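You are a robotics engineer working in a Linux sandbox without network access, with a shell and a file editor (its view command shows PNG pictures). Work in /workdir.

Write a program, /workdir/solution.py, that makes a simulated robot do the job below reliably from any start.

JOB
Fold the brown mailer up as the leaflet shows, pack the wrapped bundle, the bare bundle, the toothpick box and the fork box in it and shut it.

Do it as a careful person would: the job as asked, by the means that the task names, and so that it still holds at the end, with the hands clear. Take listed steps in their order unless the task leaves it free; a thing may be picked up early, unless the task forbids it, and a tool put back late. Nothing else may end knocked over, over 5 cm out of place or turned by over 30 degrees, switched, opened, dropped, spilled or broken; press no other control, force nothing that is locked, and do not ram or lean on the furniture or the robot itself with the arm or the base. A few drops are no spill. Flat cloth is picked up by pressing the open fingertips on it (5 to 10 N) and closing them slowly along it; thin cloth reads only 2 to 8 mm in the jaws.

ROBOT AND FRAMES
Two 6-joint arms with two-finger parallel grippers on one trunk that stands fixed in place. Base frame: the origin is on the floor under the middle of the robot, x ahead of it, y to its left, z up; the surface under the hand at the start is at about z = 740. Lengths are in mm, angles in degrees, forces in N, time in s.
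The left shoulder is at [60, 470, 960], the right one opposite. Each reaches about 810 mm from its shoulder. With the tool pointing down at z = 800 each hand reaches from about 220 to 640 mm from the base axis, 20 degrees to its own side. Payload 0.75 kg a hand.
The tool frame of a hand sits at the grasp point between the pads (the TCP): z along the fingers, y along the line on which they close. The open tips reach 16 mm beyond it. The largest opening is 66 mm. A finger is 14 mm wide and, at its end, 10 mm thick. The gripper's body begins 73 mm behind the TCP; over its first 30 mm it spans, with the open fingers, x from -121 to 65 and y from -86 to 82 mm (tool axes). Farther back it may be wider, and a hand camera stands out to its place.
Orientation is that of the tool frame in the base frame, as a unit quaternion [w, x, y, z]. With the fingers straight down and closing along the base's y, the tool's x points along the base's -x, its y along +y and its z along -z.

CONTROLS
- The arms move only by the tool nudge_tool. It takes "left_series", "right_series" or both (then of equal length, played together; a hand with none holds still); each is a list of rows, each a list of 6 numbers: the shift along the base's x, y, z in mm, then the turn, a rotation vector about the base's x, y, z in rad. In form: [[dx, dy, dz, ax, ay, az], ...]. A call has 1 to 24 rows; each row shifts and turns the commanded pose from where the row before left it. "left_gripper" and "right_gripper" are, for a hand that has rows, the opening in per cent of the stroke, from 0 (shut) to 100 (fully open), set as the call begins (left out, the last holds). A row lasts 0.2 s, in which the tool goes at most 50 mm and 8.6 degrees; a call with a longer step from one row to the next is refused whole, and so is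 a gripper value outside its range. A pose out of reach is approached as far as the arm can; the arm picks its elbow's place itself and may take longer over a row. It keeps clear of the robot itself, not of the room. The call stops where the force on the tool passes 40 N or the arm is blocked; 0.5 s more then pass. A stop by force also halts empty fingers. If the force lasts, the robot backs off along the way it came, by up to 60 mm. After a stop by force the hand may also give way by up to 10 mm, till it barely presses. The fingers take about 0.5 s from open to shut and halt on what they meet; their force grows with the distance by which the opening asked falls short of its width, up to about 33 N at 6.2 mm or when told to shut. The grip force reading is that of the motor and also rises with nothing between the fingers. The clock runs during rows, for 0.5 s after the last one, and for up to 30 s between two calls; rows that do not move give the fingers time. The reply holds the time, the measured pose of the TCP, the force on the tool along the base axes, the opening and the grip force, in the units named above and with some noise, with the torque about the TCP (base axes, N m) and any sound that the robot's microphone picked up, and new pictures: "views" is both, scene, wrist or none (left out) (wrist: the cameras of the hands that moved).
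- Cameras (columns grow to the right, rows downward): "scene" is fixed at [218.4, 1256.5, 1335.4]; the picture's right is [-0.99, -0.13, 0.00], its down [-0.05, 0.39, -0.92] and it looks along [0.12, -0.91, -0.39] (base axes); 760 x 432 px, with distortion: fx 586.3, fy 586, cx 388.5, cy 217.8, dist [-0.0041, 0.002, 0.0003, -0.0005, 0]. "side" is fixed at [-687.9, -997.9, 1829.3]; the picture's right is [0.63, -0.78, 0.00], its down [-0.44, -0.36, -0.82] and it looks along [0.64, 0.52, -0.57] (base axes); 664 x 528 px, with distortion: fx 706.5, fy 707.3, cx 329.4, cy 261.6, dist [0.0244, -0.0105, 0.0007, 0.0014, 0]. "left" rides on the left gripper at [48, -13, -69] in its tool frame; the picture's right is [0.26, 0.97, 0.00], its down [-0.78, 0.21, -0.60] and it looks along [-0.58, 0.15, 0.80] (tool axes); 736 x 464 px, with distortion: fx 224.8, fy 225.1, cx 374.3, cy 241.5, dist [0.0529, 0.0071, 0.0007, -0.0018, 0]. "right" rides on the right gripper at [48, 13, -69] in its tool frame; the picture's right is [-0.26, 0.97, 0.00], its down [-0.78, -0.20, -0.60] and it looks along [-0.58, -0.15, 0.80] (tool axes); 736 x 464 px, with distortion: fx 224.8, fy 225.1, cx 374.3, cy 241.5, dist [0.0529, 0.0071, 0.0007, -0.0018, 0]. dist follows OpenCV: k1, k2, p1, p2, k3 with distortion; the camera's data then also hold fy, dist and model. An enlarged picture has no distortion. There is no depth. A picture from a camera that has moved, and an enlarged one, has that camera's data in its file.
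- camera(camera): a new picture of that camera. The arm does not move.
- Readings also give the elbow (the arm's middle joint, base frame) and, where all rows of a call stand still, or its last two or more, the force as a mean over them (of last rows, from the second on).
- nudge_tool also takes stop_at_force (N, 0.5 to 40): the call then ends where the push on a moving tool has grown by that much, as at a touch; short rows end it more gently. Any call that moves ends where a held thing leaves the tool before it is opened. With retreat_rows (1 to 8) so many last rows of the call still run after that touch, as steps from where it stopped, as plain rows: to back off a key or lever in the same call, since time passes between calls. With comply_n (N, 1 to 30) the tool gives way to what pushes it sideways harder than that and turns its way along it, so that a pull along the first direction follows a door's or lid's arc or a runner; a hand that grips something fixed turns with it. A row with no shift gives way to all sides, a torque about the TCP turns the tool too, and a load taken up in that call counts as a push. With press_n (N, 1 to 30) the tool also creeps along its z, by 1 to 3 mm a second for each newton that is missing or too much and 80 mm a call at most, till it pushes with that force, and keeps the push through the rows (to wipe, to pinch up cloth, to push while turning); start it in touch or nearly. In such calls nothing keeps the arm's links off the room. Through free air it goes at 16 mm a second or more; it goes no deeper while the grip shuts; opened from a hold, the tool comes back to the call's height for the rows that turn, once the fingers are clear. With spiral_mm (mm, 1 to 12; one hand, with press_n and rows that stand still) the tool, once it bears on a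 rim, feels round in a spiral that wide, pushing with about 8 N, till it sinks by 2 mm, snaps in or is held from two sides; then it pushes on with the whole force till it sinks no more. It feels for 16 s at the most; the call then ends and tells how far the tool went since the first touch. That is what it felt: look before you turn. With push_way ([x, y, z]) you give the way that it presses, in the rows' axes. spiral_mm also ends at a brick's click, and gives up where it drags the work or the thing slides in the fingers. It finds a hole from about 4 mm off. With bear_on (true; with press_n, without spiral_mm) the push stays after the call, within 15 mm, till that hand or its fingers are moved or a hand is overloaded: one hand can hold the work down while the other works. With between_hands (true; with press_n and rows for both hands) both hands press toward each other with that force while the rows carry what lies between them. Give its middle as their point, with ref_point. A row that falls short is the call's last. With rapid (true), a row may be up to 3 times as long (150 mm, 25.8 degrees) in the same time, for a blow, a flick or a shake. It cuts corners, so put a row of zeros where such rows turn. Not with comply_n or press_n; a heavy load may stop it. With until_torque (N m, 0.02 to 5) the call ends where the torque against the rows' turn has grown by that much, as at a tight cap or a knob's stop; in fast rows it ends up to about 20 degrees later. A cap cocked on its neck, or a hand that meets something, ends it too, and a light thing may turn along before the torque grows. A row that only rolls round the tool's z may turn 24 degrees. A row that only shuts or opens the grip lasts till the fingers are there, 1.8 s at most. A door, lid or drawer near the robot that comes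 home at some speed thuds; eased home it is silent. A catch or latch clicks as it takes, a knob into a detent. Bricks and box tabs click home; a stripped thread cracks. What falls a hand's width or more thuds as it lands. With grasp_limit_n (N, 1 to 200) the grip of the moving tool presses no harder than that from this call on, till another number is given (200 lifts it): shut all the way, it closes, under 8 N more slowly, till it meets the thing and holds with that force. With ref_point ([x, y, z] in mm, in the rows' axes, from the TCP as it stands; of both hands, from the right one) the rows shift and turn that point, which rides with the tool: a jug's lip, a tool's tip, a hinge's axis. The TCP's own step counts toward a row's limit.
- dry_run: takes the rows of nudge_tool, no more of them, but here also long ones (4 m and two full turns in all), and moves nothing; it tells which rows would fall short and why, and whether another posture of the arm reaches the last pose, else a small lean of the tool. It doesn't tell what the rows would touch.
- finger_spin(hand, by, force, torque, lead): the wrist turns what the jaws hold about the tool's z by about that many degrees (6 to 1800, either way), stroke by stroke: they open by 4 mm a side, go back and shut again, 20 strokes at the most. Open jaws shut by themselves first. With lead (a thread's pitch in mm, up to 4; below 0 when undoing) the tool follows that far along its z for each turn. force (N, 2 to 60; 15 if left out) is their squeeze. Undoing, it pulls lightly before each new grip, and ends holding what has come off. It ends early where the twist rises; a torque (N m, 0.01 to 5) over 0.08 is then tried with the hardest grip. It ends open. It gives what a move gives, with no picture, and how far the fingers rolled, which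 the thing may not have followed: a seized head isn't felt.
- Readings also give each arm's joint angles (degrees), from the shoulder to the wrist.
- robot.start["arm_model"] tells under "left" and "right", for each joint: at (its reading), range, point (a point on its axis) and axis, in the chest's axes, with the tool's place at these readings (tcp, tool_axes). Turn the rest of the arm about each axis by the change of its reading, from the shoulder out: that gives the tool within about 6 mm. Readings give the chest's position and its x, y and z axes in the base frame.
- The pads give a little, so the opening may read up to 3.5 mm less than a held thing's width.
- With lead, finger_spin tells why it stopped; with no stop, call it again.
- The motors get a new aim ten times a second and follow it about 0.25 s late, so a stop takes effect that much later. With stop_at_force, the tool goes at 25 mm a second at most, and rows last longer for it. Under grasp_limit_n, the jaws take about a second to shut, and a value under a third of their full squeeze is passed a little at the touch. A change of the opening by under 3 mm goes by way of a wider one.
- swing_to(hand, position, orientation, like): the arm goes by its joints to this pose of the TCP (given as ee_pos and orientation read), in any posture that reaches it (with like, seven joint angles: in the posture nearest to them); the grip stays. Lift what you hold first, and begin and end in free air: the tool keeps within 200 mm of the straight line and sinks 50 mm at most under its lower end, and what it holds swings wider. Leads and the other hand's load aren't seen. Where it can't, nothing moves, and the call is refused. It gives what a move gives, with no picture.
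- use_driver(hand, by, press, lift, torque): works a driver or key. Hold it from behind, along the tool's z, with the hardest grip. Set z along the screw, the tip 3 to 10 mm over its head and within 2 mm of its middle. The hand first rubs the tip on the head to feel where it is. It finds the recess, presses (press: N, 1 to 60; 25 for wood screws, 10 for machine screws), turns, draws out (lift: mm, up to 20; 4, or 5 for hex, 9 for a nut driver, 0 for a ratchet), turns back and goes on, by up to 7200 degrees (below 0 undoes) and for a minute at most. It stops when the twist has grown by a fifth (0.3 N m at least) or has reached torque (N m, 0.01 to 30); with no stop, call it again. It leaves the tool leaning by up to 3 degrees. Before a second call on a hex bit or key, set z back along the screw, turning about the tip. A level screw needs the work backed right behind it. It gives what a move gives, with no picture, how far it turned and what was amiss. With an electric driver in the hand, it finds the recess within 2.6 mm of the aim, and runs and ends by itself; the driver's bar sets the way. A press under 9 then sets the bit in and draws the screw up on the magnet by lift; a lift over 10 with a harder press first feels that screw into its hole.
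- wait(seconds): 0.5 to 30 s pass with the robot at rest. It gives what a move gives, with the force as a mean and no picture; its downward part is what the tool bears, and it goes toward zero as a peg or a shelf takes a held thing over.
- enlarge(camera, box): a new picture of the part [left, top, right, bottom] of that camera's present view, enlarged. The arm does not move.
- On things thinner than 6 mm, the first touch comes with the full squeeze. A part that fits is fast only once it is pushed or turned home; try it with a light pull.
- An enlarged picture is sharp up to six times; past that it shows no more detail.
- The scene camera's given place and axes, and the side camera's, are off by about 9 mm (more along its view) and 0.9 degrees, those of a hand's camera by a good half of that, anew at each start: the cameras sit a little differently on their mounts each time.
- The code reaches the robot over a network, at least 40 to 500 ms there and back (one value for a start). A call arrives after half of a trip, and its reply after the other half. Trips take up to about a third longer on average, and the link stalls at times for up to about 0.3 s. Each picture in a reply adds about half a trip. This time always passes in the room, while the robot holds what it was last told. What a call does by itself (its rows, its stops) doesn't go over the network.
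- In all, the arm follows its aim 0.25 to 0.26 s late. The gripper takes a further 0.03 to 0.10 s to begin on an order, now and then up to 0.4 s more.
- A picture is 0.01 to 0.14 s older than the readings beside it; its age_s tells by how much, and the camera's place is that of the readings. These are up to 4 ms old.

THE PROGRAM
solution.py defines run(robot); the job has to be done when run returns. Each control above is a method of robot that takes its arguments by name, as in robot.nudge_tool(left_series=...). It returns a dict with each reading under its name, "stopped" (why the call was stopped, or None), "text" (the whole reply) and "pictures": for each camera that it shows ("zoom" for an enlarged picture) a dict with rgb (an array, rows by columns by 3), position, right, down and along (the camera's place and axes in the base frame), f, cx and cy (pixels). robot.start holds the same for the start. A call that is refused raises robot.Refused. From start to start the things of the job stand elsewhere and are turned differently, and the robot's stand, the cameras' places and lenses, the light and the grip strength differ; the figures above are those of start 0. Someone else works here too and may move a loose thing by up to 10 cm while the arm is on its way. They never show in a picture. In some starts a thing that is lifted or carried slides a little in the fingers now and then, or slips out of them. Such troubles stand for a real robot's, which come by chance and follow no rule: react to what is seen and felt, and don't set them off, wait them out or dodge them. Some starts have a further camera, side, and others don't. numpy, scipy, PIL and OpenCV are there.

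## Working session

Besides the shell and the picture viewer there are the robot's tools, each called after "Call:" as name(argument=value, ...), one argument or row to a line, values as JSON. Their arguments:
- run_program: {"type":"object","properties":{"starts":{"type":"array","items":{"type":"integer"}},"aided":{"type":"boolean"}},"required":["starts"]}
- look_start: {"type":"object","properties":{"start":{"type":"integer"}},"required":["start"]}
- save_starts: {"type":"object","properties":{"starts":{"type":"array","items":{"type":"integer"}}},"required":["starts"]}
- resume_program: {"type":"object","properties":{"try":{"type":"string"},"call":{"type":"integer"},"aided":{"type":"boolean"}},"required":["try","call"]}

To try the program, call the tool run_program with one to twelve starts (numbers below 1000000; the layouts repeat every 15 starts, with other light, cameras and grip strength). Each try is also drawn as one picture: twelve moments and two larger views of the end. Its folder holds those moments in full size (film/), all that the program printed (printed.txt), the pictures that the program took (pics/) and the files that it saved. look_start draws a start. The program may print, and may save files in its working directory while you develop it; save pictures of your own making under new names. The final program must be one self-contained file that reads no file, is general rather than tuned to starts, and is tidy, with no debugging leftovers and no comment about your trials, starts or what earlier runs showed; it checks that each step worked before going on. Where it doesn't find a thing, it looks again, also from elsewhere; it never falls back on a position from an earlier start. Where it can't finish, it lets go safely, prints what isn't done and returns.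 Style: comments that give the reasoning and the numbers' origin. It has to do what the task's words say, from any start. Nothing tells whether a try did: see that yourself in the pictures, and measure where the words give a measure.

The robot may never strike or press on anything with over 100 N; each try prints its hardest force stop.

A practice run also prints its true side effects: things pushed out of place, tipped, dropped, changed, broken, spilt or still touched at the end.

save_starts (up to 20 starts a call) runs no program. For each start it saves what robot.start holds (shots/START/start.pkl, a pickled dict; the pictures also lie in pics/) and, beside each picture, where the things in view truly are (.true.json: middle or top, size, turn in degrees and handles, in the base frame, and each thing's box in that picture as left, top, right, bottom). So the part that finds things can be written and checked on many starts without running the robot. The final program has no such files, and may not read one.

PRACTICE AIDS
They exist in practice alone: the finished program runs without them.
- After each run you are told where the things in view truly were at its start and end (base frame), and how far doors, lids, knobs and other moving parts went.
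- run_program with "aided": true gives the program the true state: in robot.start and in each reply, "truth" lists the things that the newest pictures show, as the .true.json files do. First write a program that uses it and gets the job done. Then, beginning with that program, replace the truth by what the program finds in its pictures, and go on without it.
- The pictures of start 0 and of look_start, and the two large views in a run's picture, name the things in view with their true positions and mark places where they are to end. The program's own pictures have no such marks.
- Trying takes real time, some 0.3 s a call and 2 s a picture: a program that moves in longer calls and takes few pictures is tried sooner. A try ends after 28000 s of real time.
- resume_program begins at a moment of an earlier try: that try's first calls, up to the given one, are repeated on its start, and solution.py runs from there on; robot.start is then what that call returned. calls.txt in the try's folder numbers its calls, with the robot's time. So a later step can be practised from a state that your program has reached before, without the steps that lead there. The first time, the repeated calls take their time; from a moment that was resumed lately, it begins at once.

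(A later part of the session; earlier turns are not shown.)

Call:
run_program(
  starts=[300,301,302,303,305,308],
  aided=true,
)

```text
start 300: the program ran to its end; ended at 1236 s after 420 calls; force stops 0; side effects: none; picture: runs/078_start300/film.png
truly, at the start (base frame, mm): brown mailer middle [378.0, 29.0, 741.0], turned -99.0 degrees; wrapped bundle middle [467.0, 352.0, 750.0], turned -87.0 degrees; brown mailer inside top [382.0, 28.0, 743.0], turned -99.0 degrees; bare bundle middle [467.0, -279.0, 750.0], turned -101.0 degrees; toothpick box middle [389.0, 453.0, 750.0], turned 21.0 degrees; fork box middle [321.0, -402.0, 750.0], turned -8.0 degrees; brown mailer left outer wall middle [404.0, 193.0, 741.0], turned to 0.0 degrees (shut 90.0, open 0.0); brown mailer left front ear middle [321.0, 198.0, 741.0], turned to -0.0 degrees (shut 90.0, open 0.0); brown mailer left wall top middle [409.0, 224.0, 741.0], turned to 0.0 degrees (shut 90.0, open 0.0); brown mailer left inner wall middle [414.0, 255.0, 741.0], turned to 0.0 degrees (shut 90.0, open 0.0); brown mailer left back ear middle [484.0, 172.0, 741.0], turned to 0.0 degrees (shut 90.0, open 0.0); brown mailer front wall middle [295.0, 42.0, 741.0], turned to -0.0 degrees (shut 90.0, open 0.0); brown mailer back wall middle [461.0, 15.0, 741.0], turned to -0.0 degrees (shut 90.0, open 0.0); brown mailer left lid wing middle [566.0, 147.0, 741.0], turned to 0.0 degrees (shut 90.0, open 0.0); brown mailer right front ear middle [271.0, -115.0, 741.0], turned to -0.0 degrees (shut 90.0, open 0.0); brown mailer lid middle [542.0, 2.0, 741.0], turned to -0.0 degrees (shut 90.0, open 0.0)
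truly, at the end (base frame, mm): brown mailer middle [359.0, 37.0, 741.0], turned -89.0 degrees; wrapped bundle middle [393.0, 40.0, 753.0], turned -179.0 degrees; brown mailer inside top [363.0, 37.0, 743.0], turned -89.0 degrees; bare bundle middle [357.0, 32.0, 753.0], turned 1.0 degrees; toothpick box middle [373.0, 98.0, 773.0], turned -89.0 degrees; fork box middle [374.0, -6.0, 773.0], turned 92.0 degrees; brown mailer right wall top middle [362.0, -97.0, 799.0], turned to 78.5 degrees (shut 90.0, open 0.0); brown mailer left wall top middle [356.0, 172.0, 799.0], turned to 83.5 degrees (shut 90.0, open 0.0); brown mailer left front ear middle [321.0, 171.0, 771.0], turned to 89.4 degrees (shut 90.0, open 0.0); brown mailer right front ear middle [328.0, -98.0, 771.0], turned to 89.5 degrees (shut 90.0, open 0.0); brown mailer right lid wing middle [362.0, -89.0, 775.0], turned to 88.9 degrees (shut 90.0, open 0.0); brown mailer left lid wing middle [356.0, 164.0, 775.0], turned to 88.9 degrees (shut 90.0, open 0.0); brown mailer right inner wall middle [362.0, -93.0, 772.0], turned to 100.6 degrees (shut 90.0, open 0.0); brown mailer right outer wall middle [362.0, -100.0, 770.0], turned to 89.6 degrees (shut 90.0, open 0.0); brown mailer left outer wall middle [356.0, 175.0, 770.0], turned to 89.5 degrees (shut 90.0, open 0.0); brown mailer left inner wall middle [356.0, 168.0, 771.0], turned to 95.8 degrees (shut 90.0, open 0.0)
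truly, parts that move: brown mailer left outer wall turns from 90 (shut) to 0 (open) degrees: 0 at the start, 0 to 89.8 on the way, 89.5 at the end; brown mailer left front ear turns from 90 (shut) to 0 (open) degrees: -0 at the start, -0 to 129.6 on the way, 89.4 at the end; brown mailer left wall top turns from 90 (shut) to 0 (open) degrees: 0 at the start, 0 to 91.8 on the way, 83.5 at the end; brown mailer left inner wall turns from 90 (shut) to 0 (open) degrees: 0 at the start, 0 to 106.6 on the way, 95.8 at the end; brown mailer left back ear turns from 90 (shut) to 0 (open) degrees: 0 at the start, -0.9 to 133.5 on the way, 89.5 at the end; brown mailer front wall turns from 90 (shut) to 0 (open) degrees: -0 at the start, -0 to 130.3 on the way, 83.3 at the end; brown mailer back wall turns from 90 (shut) to 0 (open) degrees: -0 at the start, -0 to 91.3 on the way, 91.3 at the end; brown mailer left lid wing turns from 90 (shut) to 0 (open) degrees: 0 at the start, 0 to 141.4 on the way, 88.9 at the end

start 301: the program ran to its end; ended at 180 s after 67 calls; force stops 0; side effects: none; picture: runs/078_start301/film.png
truly, at the start (base frame, mm): brown mailer middle [376.0, 35.0, 741.0], turned -90.0 degrees; wrapped bundle middle [386.0, 353.0, 750.0], turned -100.0 degrees; brown mailer inside top [380.0, 35.0, 743.0], turned -90.0 degrees; bare bundle middle [456.0, -250.0, 750.0], turned -67.0 degrees; toothpick box middle [459.0, 463.0, 750.0], turned -8.0 degrees; fork box middle [357.0, -410.0, 750.0], turned -32.0 degrees; brown mailer right outer wall middle [375.0, -131.0, 741.0], turned to 0.0 degrees (shut 90.0, open 0.0); brown mailer right front ear middle [292.0, -123.0, 741.0], turned to -0.0 degrees (shut 90.0, open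 0.0); brown mailer left outer wall middle [376.0, 201.0, 741.0], turned to 0.0 degrees (shut 90.0, open 0.0); brown mailer left wall top middle [377.0, 233.0, 741.0], turned to 0.0 degrees (shut 90.0, open 0.0); brown mailer right wall top middle [374.0, -163.0, 741.0], turned to 0.0 degrees (shut 90.0, open 0.0); brown mailer left inner wall middle [377.0, 264.0, 741.0], turned to 0.0 degrees (shut 90.0, open 0.0); brown mailer left front ear middle [294.0, 194.0, 741.0], turned to -0.0 degrees (shut 90.0, open 0.0); brown mailer right inner wall middle [374.0, -194.0, 741.0], turned to 0.0 degrees (shut 90.0, open 0.0); brown mailer left back ear middle [459.0, 193.0, 741.0], turned to 0.0 degrees (shut 90.0, open 0.0); brown mailer right back ear middle [457.0, -124.0, 741.0], turned to 0.0 degrees (shut 90.0, open 0.0)
truly, at the end (base frame, mm): brown mailer middle [456.0, 46.0, 768.0], turned -87.0 degrees; wrapped bundle middle [386.0, 353.0, 750.0], turned -100.0 degrees; brown mailer inside top [460.0, 46.0, 768.0], turned -87.0 degrees; bare bundle middle [374.0, -296.0, 750.0], turned -67.0 degrees; toothpick box middle [459.0, 463.0, 750.0], turned -8.0 degrees; fork box middle [357.0, -410.0, 750.0], turned -32.0 degrees; brown mailer left front ear middle [375.0, 200.0, 808.0], turned to -0.0 degrees (shut 90.0, open 0.0); brown mailer right front ear middle [392.0, -116.0, 808.0], turned to -0.0 degrees (shut 90.0, open 0.0); brown mailer left outer wall middle [447.0, 211.0, 768.0], turned to 0.0 degrees (shut 90.0, open 0.0); brown mailer left wall top middle [445.0, 243.0, 768.0], turned to -0.0 degrees (shut 90.0, open 0.0); brown mailer left inner wall middle [444.0, 274.0, 768.0], turned to -0.0 degrees (shut 90.0, open 0.0); brown mailer right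 outer wall middle [465.0, -120.0, 768.0], turned to 0.0 degrees (shut 90.0, open 0.0); brown mailer right wall top middle [466.0, -152.0, 768.0], turned to -0.0 degrees (shut 90.0, open 0.0); brown mailer right inner wall middle [468.0, -183.0, 768.0], turned to -0.0 degrees (shut 90.0, open 0.0); brown mailer front wall middle [382.0, 42.0, 808.0], turned to 1.1 degrees (shut 90.0, open 0.0); brown mailer left back ear middle [523.0, 208.0, 742.0], turned to 0.3 degrees (shut 90.0, open 0.0)
truly, parts that move: brown mailer right outer wall turns from 90 (shut) to 0 (open) degrees: 0 at the start, 0 to 0 on the way, 0 at the end; brown mailer right front ear turns from 90 (shut) to 0 (open) degrees: -0 at the start, -0 to -0 on the way, -0 at the end; brown mailer left outer wall turns from 90 (shut) to 0 (open) degrees: 0 at the start, 0 to 0.1 on the way, 0 at the end; brown mailer left wall top turns from 90 (shut) to 0 (open) degrees: 0 at the start, 0 to 0 on the way, -0 at the end; brown mailer right wall top turns from 90 (shut) to 0 (open) degrees: 0 at the start, 0 to 0 on the way, -0 at the end; brown mailer left inner wall turns from 90 (shut) to 0 (open) degrees: 0 at the start, 0 to 0 on the way, -0 at the end; brown mailer left front ear turns from 90 (shut) to 0 (open) degrees: -0 at the start, -0 to -0 on the way, -0 at the end; brown mailer right inner wall turns from 90 (shut) to 0 (open) degrees: 0 at the start, 0 to 0 on the way, -0 at the end

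start 302: the program ran to its end; ended at 1294 s after 448 calls; force stops 0; side effects: none; picture: runs/078_start302/film.png
truly, at the start (base frame, mm): brown mailer middle [400.0, 6.0, 741.0], turned -95.0 degrees; wrapped bundle middle [418.0, 308.0, 750.0], turned -85.0 degrees; brown mailer inside top [404.0, 6.0, 743.0], turned -95.0 degrees; bare bundle middle [540.0, -281.0, 750.0], turned -113.0 degrees; toothpick box middle [492.0, 436.0, 750.0], turned -27.0 degrees; fork box middle [337.0, -375.0, 750.0], turned -34.0 degrees; brown mailer right outer wall middle [386.0, -159.0, 741.0], turned to 0.0 degrees (shut 90.0, open 0.0); brown mailer right wall top middle [383.0, -191.0, 741.0], turned to 0.0 degrees (shut 90.0, open 0.0); brown mailer right inner wall middle [381.0, -222.0, 741.0], turned to 0.0 degrees (shut 90.0, open 0.0); brown mailer right front ear middle [304.0, -145.0, 741.0], turned to -0.0 degrees (shut 90.0, open 0.0); brown mailer right back ear middle [469.0, -158.0, 741.0], turned to 0.0 degrees (shut 90.0, open 0.0); brown mailer right lid wing middle [554.0, -154.0, 741.0], turned to 0.0 degrees (shut 90.0, open 0.0); brown mailer front wall middle [316.0, 13.0, 741.0], turned to -0.0 degrees (shut 90.0, open 0.0); brown mailer back wall middle [484.0, -1.0, 741.0], turned to -0.0 degrees (shut 90.0, open 0.0); brown mailer left front ear middle [330.0, 171.0, 741.0], turned to -0.0 degrees (shut 90.0, open 0.0); brown mailer left outer wall middle [413.0, 172.0, 741.0], turned to 0.0 degrees (shut 90.0, open 0.0)
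truly, at the end (base frame, mm): brown mailer middle [357.0, 36.0, 741.0], turned -88.0 degrees; wrapped bundle middle [393.0, 37.0, 753.0], turned -178.0 degrees; brown mailer inside top [361.0, 36.0, 743.0], turned -88.0 degrees; bare bundle middle [352.0, 34.0, 753.0], turned 2.0 degrees; toothpick box middle [367.0, 97.0, 773.0], turned -87.0 degrees; fork box middle [375.0, -5.0, 773.0], turned 94.0 degrees; brown mailer right wall top middle [361.0, -98.0, 799.0], turned to 77.5 degrees (shut 90.0, open 0.0); brown mailer left wall top middle [352.0, 170.0, 799.0], turned to 83.1 degrees (shut 90.0, open 0.0); brown mailer right front ear middle [327.0, -99.0, 771.0], turned to 89.5 degrees (shut 90.0, open 0.0); brown mailer left front ear middle [318.0, 169.0, 771.0], turned to 89.4 degrees (shut 90.0, open 0.0); brown mailer right lid wing middle [362.0, -90.0, 775.0], turned to 89.0 degrees (shut 90.0, open 0.0); brown mailer right inner wall middle [361.0, -94.0, 772.0], turned to 101.6 degrees (shut 90.0, open 0.0); brown mailer right outer wall middle [361.0, -101.0, 770.0], turned to 89.6 degrees (shut 90.0, open 0.0); brown mailer left lid wing middle [353.0, 163.0, 775.0], turned to 88.9 degrees (shut 90.0, open 0.0); brown mailer left inner wall middle [352.0, 167.0, 771.0], turned to 96.1 degrees (shut 90.0, open 0.0); brown mailer left outer wall middle [352.0, 174.0, 770.0], turned to 89.5 degrees (shut 90.0, open 0.0)
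truly, parts that move: brown mailer right outer wall turns from 90 (shut) to 0 (open) degrees: 0 at the start, 0 to 90.7 on the way, 89.6 at the end; brown mailer right wall top turns from 90 (shut) to 0 (open) degrees: 0 at the start, 0 to 80.5 on the way, 77.5 at the end; brown mailer right inner wall turns from 90 (shut) to 0 (open) degrees: 0 at the start, 0 to 111.5 on the way, 101.6 at the end; brown mailer right front ear turns from 90 (shut) to 0 (open) degrees: -0 at the start, -0 to 132.1 on the way, 89.5 at the end; brown mailer right back ear turns from 90 (shut) to 0 (open) degrees: 0 at the start, -0.3 to 140.2 on the way, 89.5 at the end; brown mailer right lid wing turns from 90 (shut) to 0 (open) degrees: 0 at the start, 0 to 153.1 on the way, 89 at the end; brown mailer front wall turns from 90 (shut) to 0 (open) degrees: -0 at the start, -0 to 130.7 on the way, 83.4 at the end; brown mailer back wall turns from 90 (shut) to 0 (open) degrees: -0 at the start, -0 to 91.3 on the way, 90.6 at the end

start 303: the program ran to its end; ended at 1570 s after 501 calls; force stops 0; side effects: none; picture: runs/078_start303/film.png
truly, at the start (base frame, mm): brown mailer middle [370.0, 8.0, 741.0], turned -104.0 degrees; wrapped bundle middle [516.0, 339.0, 750.0], turned -77.0 degrees; brown mailer inside top [374.0, 7.0, 743.0], turned -104.0 degrees; bare bundle middle [422.0, -272.0, 750.0], turned -75.0 degrees; toothpick box middle [324.0, 351.0, 750.0], turned -23.0 degrees; fork box middle [344.0, -398.0, 750.0], turned -14.0 degrees; brown mailer right outer wall middle [331.0, -153.0, 741.0], turned to 0.0 degrees (shut 90.0, open 0.0); brown mailer left front ear middle [327.0, 181.0, 741.0], turned to -0.0 degrees (shut 90.0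, open 0.0); brown mailer left outer wall middle [409.0, 169.0, 741.0], turned to 0.0 degrees (shut 90.0, open 0.0); brown mailer left wall top middle [417.0, 200.0, 741.0], turned to 0.0 degrees (shut 90.0, open 0.0); brown mailer right wall top middle [323.0, -184.0, 741.0], turned to 0.0 degrees (shut 90.0, open 0.0); brown mailer left inner wall middle [424.0, 231.0, 741.0], turned to 0.0 degrees (shut 90.0, open 0.0); brown mailer right front ear middle [252.0, -126.0, 741.0], turned to -0.0 degrees (shut 90.0, open 0.0); brown mailer right inner wall middle [316.0, -215.0, 741.0], turned to 0.0 degrees (shut 90.0, open 0.0); brown mailer right back ear middle [413.0, -165.0, 741.0], turned to 0.0 degrees (shut 90.0, open 0.0); brown mailer left back ear middle [488.0, 142.0, 741.0], turned to 0.0 degrees (shut 90.0, open 0.0)
truly, at the end (base frame, mm): brown mailer middle [354.0, 41.0, 741.0], turned -87.0 degrees; wrapped bundle middle [391.0, 44.0, 753.0], turned -177.0 degrees; bare bundle middle [352.0, 40.0, 753.0], turned 2.0 degrees; toothpick box middle [364.0, 101.0, 773.0], turned -88.0 degrees; fork box middle [371.0, -3.0, 773.0], turned 94.0 degrees; brown mailer left wall top middle [348.0, 175.0, 799.0], turned to 84.3 degrees (shut 90.0, open 0.0); brown mailer right wall top middle [360.0, -93.0, 799.0], turned to 77.6 degrees (shut 90.0, open 0.0); brown mailer left front ear middle [313.0, 173.0, 771.0], turned to 89.4 degrees (shut 90.0, open 0.0); brown mailer right front ear middle [326.0, -95.0, 771.0], turned to 89.5 degrees (shut 90.0, open 0.0); brown mailer left lid wing middle [350.0, 166.0, 775.0], turned to 92.2 degrees (shut 90.0, open 0.0); brown mailer left outer wall middle [348.0, 178.0, 770.0], turned to 89.5 degrees (shut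 90.0, open 0.0); brown mailer left inner wall middle [348.0, 171.0, 771.0], turned to 94.9 degrees (shut 90.0, open 0.0); brown mailer right lid wing middle [362.0, -85.0, 775.0], turned to 88.9 degrees (shut 90.0, open 0.0); brown mailer right inner wall middle [360.0, -89.0, 772.0], turned to 101.5 degrees (shut 90.0, open 0.0); brown mailer right outer wall middle [360.0, -97.0, 770.0], turned to 89.6 degrees (shut 90.0, open 0.0); brown mailer left back ear middle [379.0, 176.0, 769.0], turned to 89.5 degrees (shut 90.0, open 0.0)
truly, parts that move: brown mailer right outer wall turns from 90 (shut) to 0 (open) degrees: 0 at the start, 0 to 90.4 on the way, 89.6 at the end; brown mailer left front ear turns from 90 (shut) to 0 (open) degrees: -0 at the start, -0.1 to 132.9 on the way, 89.4 at the end; brown mailer left outer wall turns from 90 (shut) to 0 (open) degrees: 0 at the start, 0 to 90.4 on the way, 89.5 at the end; brown mailer left wall top turns from 90 (shut) to 0 (open) degrees: 0 at the start, 0 to 91.6 on the way, 84.3 at the end; brown mailer right wall top turns from 90 (shut) to 0 (open) degrees: 0 at the start, -0.1 to 80.6 on the way, 77.6 at the end; brown mailer left inner wall turns from 90 (shut) to 0 (open) degrees: 0 at the start, 0 to 108.4 on the way, 94.9 at the end; brown mailer right front ear turns from 90 (shut) to 0 (open) degrees: -0 at the start, -0 to 134.3 on the way, 89.5 at the end; brown mailer right inner wall turns from 90 (shut) to 0 (open) degrees: 0 at the start, 0 to 110.5 on the way, 101.5 at the end

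start 305: the program ran to its end; ended at 854 s after 249 calls; force stops 1, the hardest at 42 N; side effects: sample box right roll is still touched; picture: runs/078_start305/film.png
truly, at the start (base frame, mm): brown mailer middle [380.0, 41.0, 741.0], turned -90.0 degrees; wrapped bundle middle [555.0, 271.0, 750.0], turned -117.0 degrees; brown mailer inside top [384.0, 41.0, 743.0], turned -90.0 degrees; bare bundle middle [467.0, -269.0, 750.0], turned -78.0 degrees; toothpick box middle [413.0, 426.0, 750.0], turned 31.0 degrees; fork box middle [370.0, -360.0, 750.0], turned -12.0 degrees; brown mailer right wall top middle [382.0, -157.0, 741.0], turned to 0.0 degrees (shut 90.0, open 0.0); brown mailer right inner wall middle [382.0, -188.0, 741.0], turned to 0.0 degrees (shut 90.0, open 0.0); brown mailer right outer wall middle [382.0, -125.0, 741.0], turned to 0.0 degrees (shut 90.0, open 0.0); brown mailer right back ear middle [464.0, -117.0, 741.0], turned to 0.0 degrees (shut 90.0, open 0.0); brown mailer right front ear middle [299.0, -118.0, 741.0], turned to -0.0 degrees (shut 90.0, open 0.0); brown mailer right lid wing middle [549.0, -105.0, 741.0], turned to 0.0 degrees (shut 90.0, open 0.0); brown mailer left front ear middle [296.0, 198.0, 741.0], turned to -0.0 degrees (shut 90.0, open 0.0); brown mailer left outer wall middle [379.0, 207.0, 741.0], turned to 0.0 degrees (shut 90.0, open 0.0); brown mailer front wall middle [297.0, 40.0, 741.0], turned to -0.0 degrees (shut 90.0, open 0.0); brown mailer left wall top middle [379.0, 239.0, 741.0], turned to 0.0 degrees (shut 90.0, open 0.0)
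truly, at the end (base frame, mm): brown mailer middle [362.0, -181.0, 742.0], turned -50.0 degrees; wrapped bundle middle [408.0, 44.0, 750.0], turned -175.0 degrees; bare bundle middle [480.0, -298.0, 750.0], turned -60.0 degrees; toothpick box middle [413.0, 426.0, 750.0], turned 31.0 degrees; fork box middle [370.0, -371.0, 750.0], turned -20.0 degrees; brown mailer right wall top middle [449.0, -284.0, 799.0], turned to 84.4 degrees (shut 90.0, open 0.0); brown mailer right back ear middle [475.0, -262.0, 771.0], turned to 89.4 degrees (shut 90.0, open 0.0); brown mailer right lid wing middle [507.0, -251.0, 853.0], turned to 0.1 degrees (shut 90.0, open 0.0); brown mailer right outer wall middle [451.0, -286.0, 770.0], turned to 89.5 degrees (shut 90.0, open 0.0); brown mailer right inner wall middle [446.0, -281.0, 771.0], turned to 94.9 degrees (shut 90.0, open 0.0); brown mailer right front ear middle [423.0, -305.0, 771.0], turned to 89.4 degrees (shut 90.0, open 0.0); brown mailer lid middle [413.0, -139.0, 853.0], turned to 1.3 degrees (shut 90.0, open 0.0); brown mailer back wall middle [407.0, -143.0, 771.0], turned to 84.2 degrees (shut 90.0, open 0.0); brown mailer front wall middle [318.0, -218.0, 770.0], turned to 84.2 degrees (shut 90.0, open 0.0); brown mailer tuck flap middle [418.0, -135.0, 931.0], turned to -0.5 degrees (shut 90.0, open 0.0); brown mailer left inner wall middle [278.0, -81.0, 773.0], turned to 94.0 degrees (shut 90.0, open 0.0)
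truly, parts that move: brown mailer right wall top turns from 90 (shut) to 0 (open) degrees: 0 at the start, 0 to 84.4 on the way, 84.4 at the end; brown mailer right inner wall turns from 90 (shut) to 0 (open) degrees: 0 at the start, 0 to 111.5 on the way, 94.9 at the end; brown mailer right outer wall turns from 90 (shut) to 0 (open) degrees: 0 at the start, 0 to 90.2 on the way, 89.5 at the end; brown mailer right back ear turns from 90 (shut) to 0 (open) degrees: 0 at the start, -0.2 to 139.7 on the way, 89.4 at the end; brown mailer right front ear turns from 90 (shut) to 0 (open) degrees: -0 at the start, -0 to 139.2 on the way, 89.4 at the end; brown mailer right lid wing turns from 90 (shut) to 0 (open) degrees: 0 at the start, 0 to 0.2 on the way, 0.1 at the end; brown mailer left front ear turns from 90 (shut) to 0 (open) degrees: -0 at the start, -0 to 128.6 on the way, 89.4 at the end; brown mailer left outer wall turns from 90 (shut) to 0 (open) degrees: 0 at the start, 0 to 89.8 on the way, 89.5 at the end

start 308: the program ran to its end; ended at 215 s after 71 calls; force stops 0; side effects: none; picture: runs/078_start308/film.png
truly, at the start (base frame, mm): brown mailer middle [362.0, 15.0, 741.0], turned -82.0 degrees; wrapped bundle middle [416.0, 317.0, 750.0], turned -105.0 degrees; brown mailer inside top [366.0, 15.0, 743.0], turned -82.0 degrees; bare bundle middle [493.0, -303.0, 750.0], turned -83.0 degrees; toothpick box middle [379.0, 445.0, 750.0], turned 5.0 degrees; fork box middle [455.0, -371.0, 750.0], turned -2.0 degrees; brown mailer left wall top middle [335.0, 211.0, 741.0], turned to 0.0 degrees (shut 90.0, open 0.0); brown mailer left inner wall middle [331.0, 242.0, 741.0], turned to 0.0 degrees (shut 90.0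, open 0.0); brown mailer left outer wall middle [339.0, 179.0, 741.0], turned to 0.0 degrees (shut 90.0, open 0.0); brown mailer left back ear middle [422.0, 183.0, 741.0], turned to 0.0 degrees (shut 90.0, open 0.0); brown mailer left front ear middle [259.0, 161.0, 741.0], turned to -0.0 degrees (shut 90.0, open 0.0); brown mailer left lid wing middle [508.0, 183.0, 741.0], turned to 0.0 degrees (shut 90.0, open 0.0); brown mailer right front ear middle [301.0, -153.0, 741.0], turned to -0.0 degrees (shut 90.0, open 0.0); brown mailer right outer wall middle [384.0, -150.0, 741.0], turned to 0.0 degrees (shut 90.0, open 0.0); brown mailer front wall middle [279.0, 4.0, 741.0], turned to -0.0 degrees (shut 90.0, open 0.0); brown mailer right wall top middle [388.0, -181.0, 741.0], turned to 0.0 degrees (shut 90.0, open 0.0)
truly, at the end (base frame, mm): brown mailer middle [451.0, 46.0, 766.0], turned -72.0 degrees; wrapped bundle middle [416.0, 318.0, 750.0], turned -105.0 degrees; brown mailer inside top [455.0, 47.0, 766.0], turned -72.0 degrees; bare bundle middle [493.0, -303.0, 750.0], turned -83.0 degrees; toothpick box middle [379.0, 445.0, 750.0], turned 5.0 degrees; fork box middle [455.0, -371.0, 750.0], turned -2.0 degrees; brown mailer left front ear middle [331.0, 173.0, 803.0], turned to -0.0 degrees (shut 90.0, open 0.0); brown mailer right front ear middle [430.0, -128.0, 803.0], turned to 0.0 degrees (shut 90.0, open 0.0); brown mailer left outer wall middle [399.0, 204.0, 766.0], turned to 0.4 degrees (shut 90.0, open 0.0); brown mailer left wall top middle [389.0, 234.0, 767.0], turned to -0.3 degrees (shut 90.0, open 0.0); brown mailer left inner wall middle [380.0, 264.0, 766.0], turned to -0.5 degrees (shut 90.0, open 0.0); brown mailer right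 outer wall middle [503.0, -112.0, 766.0], turned to 0.2 degrees (shut 90.0, open 0.0); brown mailer right wall top middle [513.0, -142.0, 767.0], turned to -0.0 degrees (shut 90.0, open 0.0); brown mailer front wall middle [380.0, 22.0, 804.0], turned to 1.2 degrees (shut 90.0, open 0.0); brown mailer right inner wall middle [523.0, -172.0, 767.0], turned to -0.0 degrees (shut 90.0, open 0.0); brown mailer left back ear middle [475.0, 220.0, 742.0], turned to 0.0 degrees (shut 90.0, open 0.0)
truly, parts that move: brown mailer left wall top turns from 90 (shut) to 0 (open) degrees: 0 at the start, -1 to 0 on the way, -0.3 at the end; brown mailer left inner wall turns from 90 (shut) to 0 (open) degrees: 0 at the start, -0.6 to 0 on the way, -0.5 at the end; brown mailer left outer wall turns from 90 (shut) to 0 (open) degrees: 0 at the start, -4.6 to 0.4 on the way, 0.4 at the end; brown mailer left back ear turns from 90 (shut) to 0 (open) degrees: 0 at the start, 0 to 0.1 on the way, 0 at the end; brown mailer left front ear turns from 90 (shut) to 0 (open) degrees: -0 at the start, -0 to -0 on the way, -0 at the end; brown mailer left lid wing turns from 90 (shut) to 0 (open) degrees: 0 at the start, 0 to 0.3 on the way, 0.3 at the end; brown mailer right front ear turns from 90 (shut) to 0 (open) degrees: -0 at the start, -0 to -0 on the way, 0 at the end; brown mailer right outer wall turns from 90 (shut) to 0 (open) degrees: 0 at the start, -0.1 to 0.2 on the way, 0.2 at the end
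```

```bash
cd /workdir; sed -n '100,111p;400,411p' tmp/top.txt | cut -c1-100 | grep -v ' 0.0   0.0 '; for s in runs/078_*; do echo == $s; grep -E 'HALT|TROUBLE|END|STOPPED|MOVED|again' $s/log.txt | cut -c1-220; done
```

```text
  PID USER      PR  NI    VIRT    RES    SHR S  %CPU  %MEM     TIME+ COMMAND
10063 agent     20   0  593708 205728  61412 R  95.9   5.0   0:30.77 python3.13
10041 agent     20   0  591804 203500  61124 S  43.2   5.0   0:15.52 python3.13
10008 root      20   0       0      0      0 I   4.8   0.0   0:01.36 kdamond.0
10038 agent     20   0   20000  16340   8732 S   4.8   0.4   0:00.72 python3.13
    1 root      10 -10   75368  19532   9972 S   0.0   0.5   1:39.78 process_a+
%Cpu(s): 47.7 us,  0.0 sy,  0.0 ni, 36.4 id,  0.0 wa,  0.0 hi,  0.0 si, 15.9 st 
MiB Mem :   3987.3 total,   2610.6 free,   1245.4 used,    354.6 buff/cache     
MiB Swap:      0.0 total,      0.0 free,      0.0 used.   2741.8 avail Mem 

  PID USER      PR  NI    VIRT    RES    SHR S  %CPU  %MEM     TIME+ COMMAND
    1 root      10 -10   73664  18516   9972 S   0.0   0.5   1:44.09 process_a+
%Cpu(s):  2.6 us,  0.0 sy,  0.0 ni, 94.9 id,  0.0 wa,  0.0 hi,  0.0 si,  2.6 st 
MiB Mem :   3987.3 total,   2980.7 free,    987.3 used,    243.6 buff/cache     
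MiB Swap:      0.0 total,      0.0 free,      0.0 used.   2999.9 avail Mem 
== runs/078_start300
END true [27  5 13] yaw -179 tilt 0 true [-9 -3 13] yaw 1 tilt 0 true [ 8 63 33] yaw -89 tilt 0 true [  8 -41  33] yaw 92 tilt 0 real 1438
== runs/078_start301
  MOVED bare bundle t=38 [456.0 -250.0 750.0] -67.00 -> [402.0 -280.0 750.0] -67.00 0 hands [305.6 188.4 908.4] [305.2 -119.1 908.6]
  MOVED bare bundle t=40 [402.0 -280.0 750.0] -67.00 -> [374.0 -296.0 750.0] -67.00 0 hands [453.8 242.3 766.2] [450.1 -175.5 764.8]
HALT an arm fell short
HALT the left arm does not reach far enough
HALT the left arm does not reach far enough
TROUBLE could not fold the front and back walls
== runs/078_start302
END true [29 -3 13] yaw -178 tilt 0 true [-12  -5  13] yaw 2 tilt 0 true [ 5 58 33] yaw -87 tilt 0 true [  9 -45  33] yaw 94 tilt 0 real 1569
== runs/078_start303
HALT the lid is not where it can be gripped
  MOVED bare bundle t=652 [422.0 -272.0 750.0] -75.00 -> [425.0 -293.0 750.0] -72.00 0 hands [365.1 77.1 744.0] [386.8 -239.5 779.3]
END true [27  3 13] yaw -177 tilt 0 true [-12   0  13] yaw 2 tilt 0 true [ 2 61 33] yaw -88 tilt 0 true [  6 -43  33] yaw 94 tilt 0 real 1897
== runs/078_start305
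  MOVED wrapped bundle t=207 [555.0 271.0 750.0] -117.00 -> [548.0 249.0 750.0] -124.00 0 hands [562.8 207.3 840.5] [307.2 -57.7 772.8]
  MOVED bare bundle t=825 [467.0 -269.0 750.0] -78.00 -> [476.0 -294.0 750.0] -63.00 0 hands [340.2 114.0 815.5] [349.4 -219.8 852.5]
  #248 t=852.7 L [-50.5 256.0 114.9] err [-0.5 1.0 -0.1] F [-2 2 -1] op 31.9 R [87.6 -340.0 57.9] err [14.4 7.1 54.0] F [-2 -1 6] op 47.3 STOPPED stopped in row 4 (right hand): the force on the tool passed its limit at 4
HALT stopped in row 4 (right hand): the force on the tool passed its limit at 42 N (the readings are from after the stop); the commanded pose is now the measured one [87.6 -340.0 57.9] true [  77 -343   10] yaw -60 tilt 
TROUBLE stopped in row 4 (right hand): the force on the tool passed its limit at 42 N (the readings are from after the stop); the commanded pose is now the measured one
== runs/078_start308
HALT an arm fell short
HALT the left arm does not reach far enough
HALT the left arm does not reach far enough
TROUBLE could not fold the front and back walls
```

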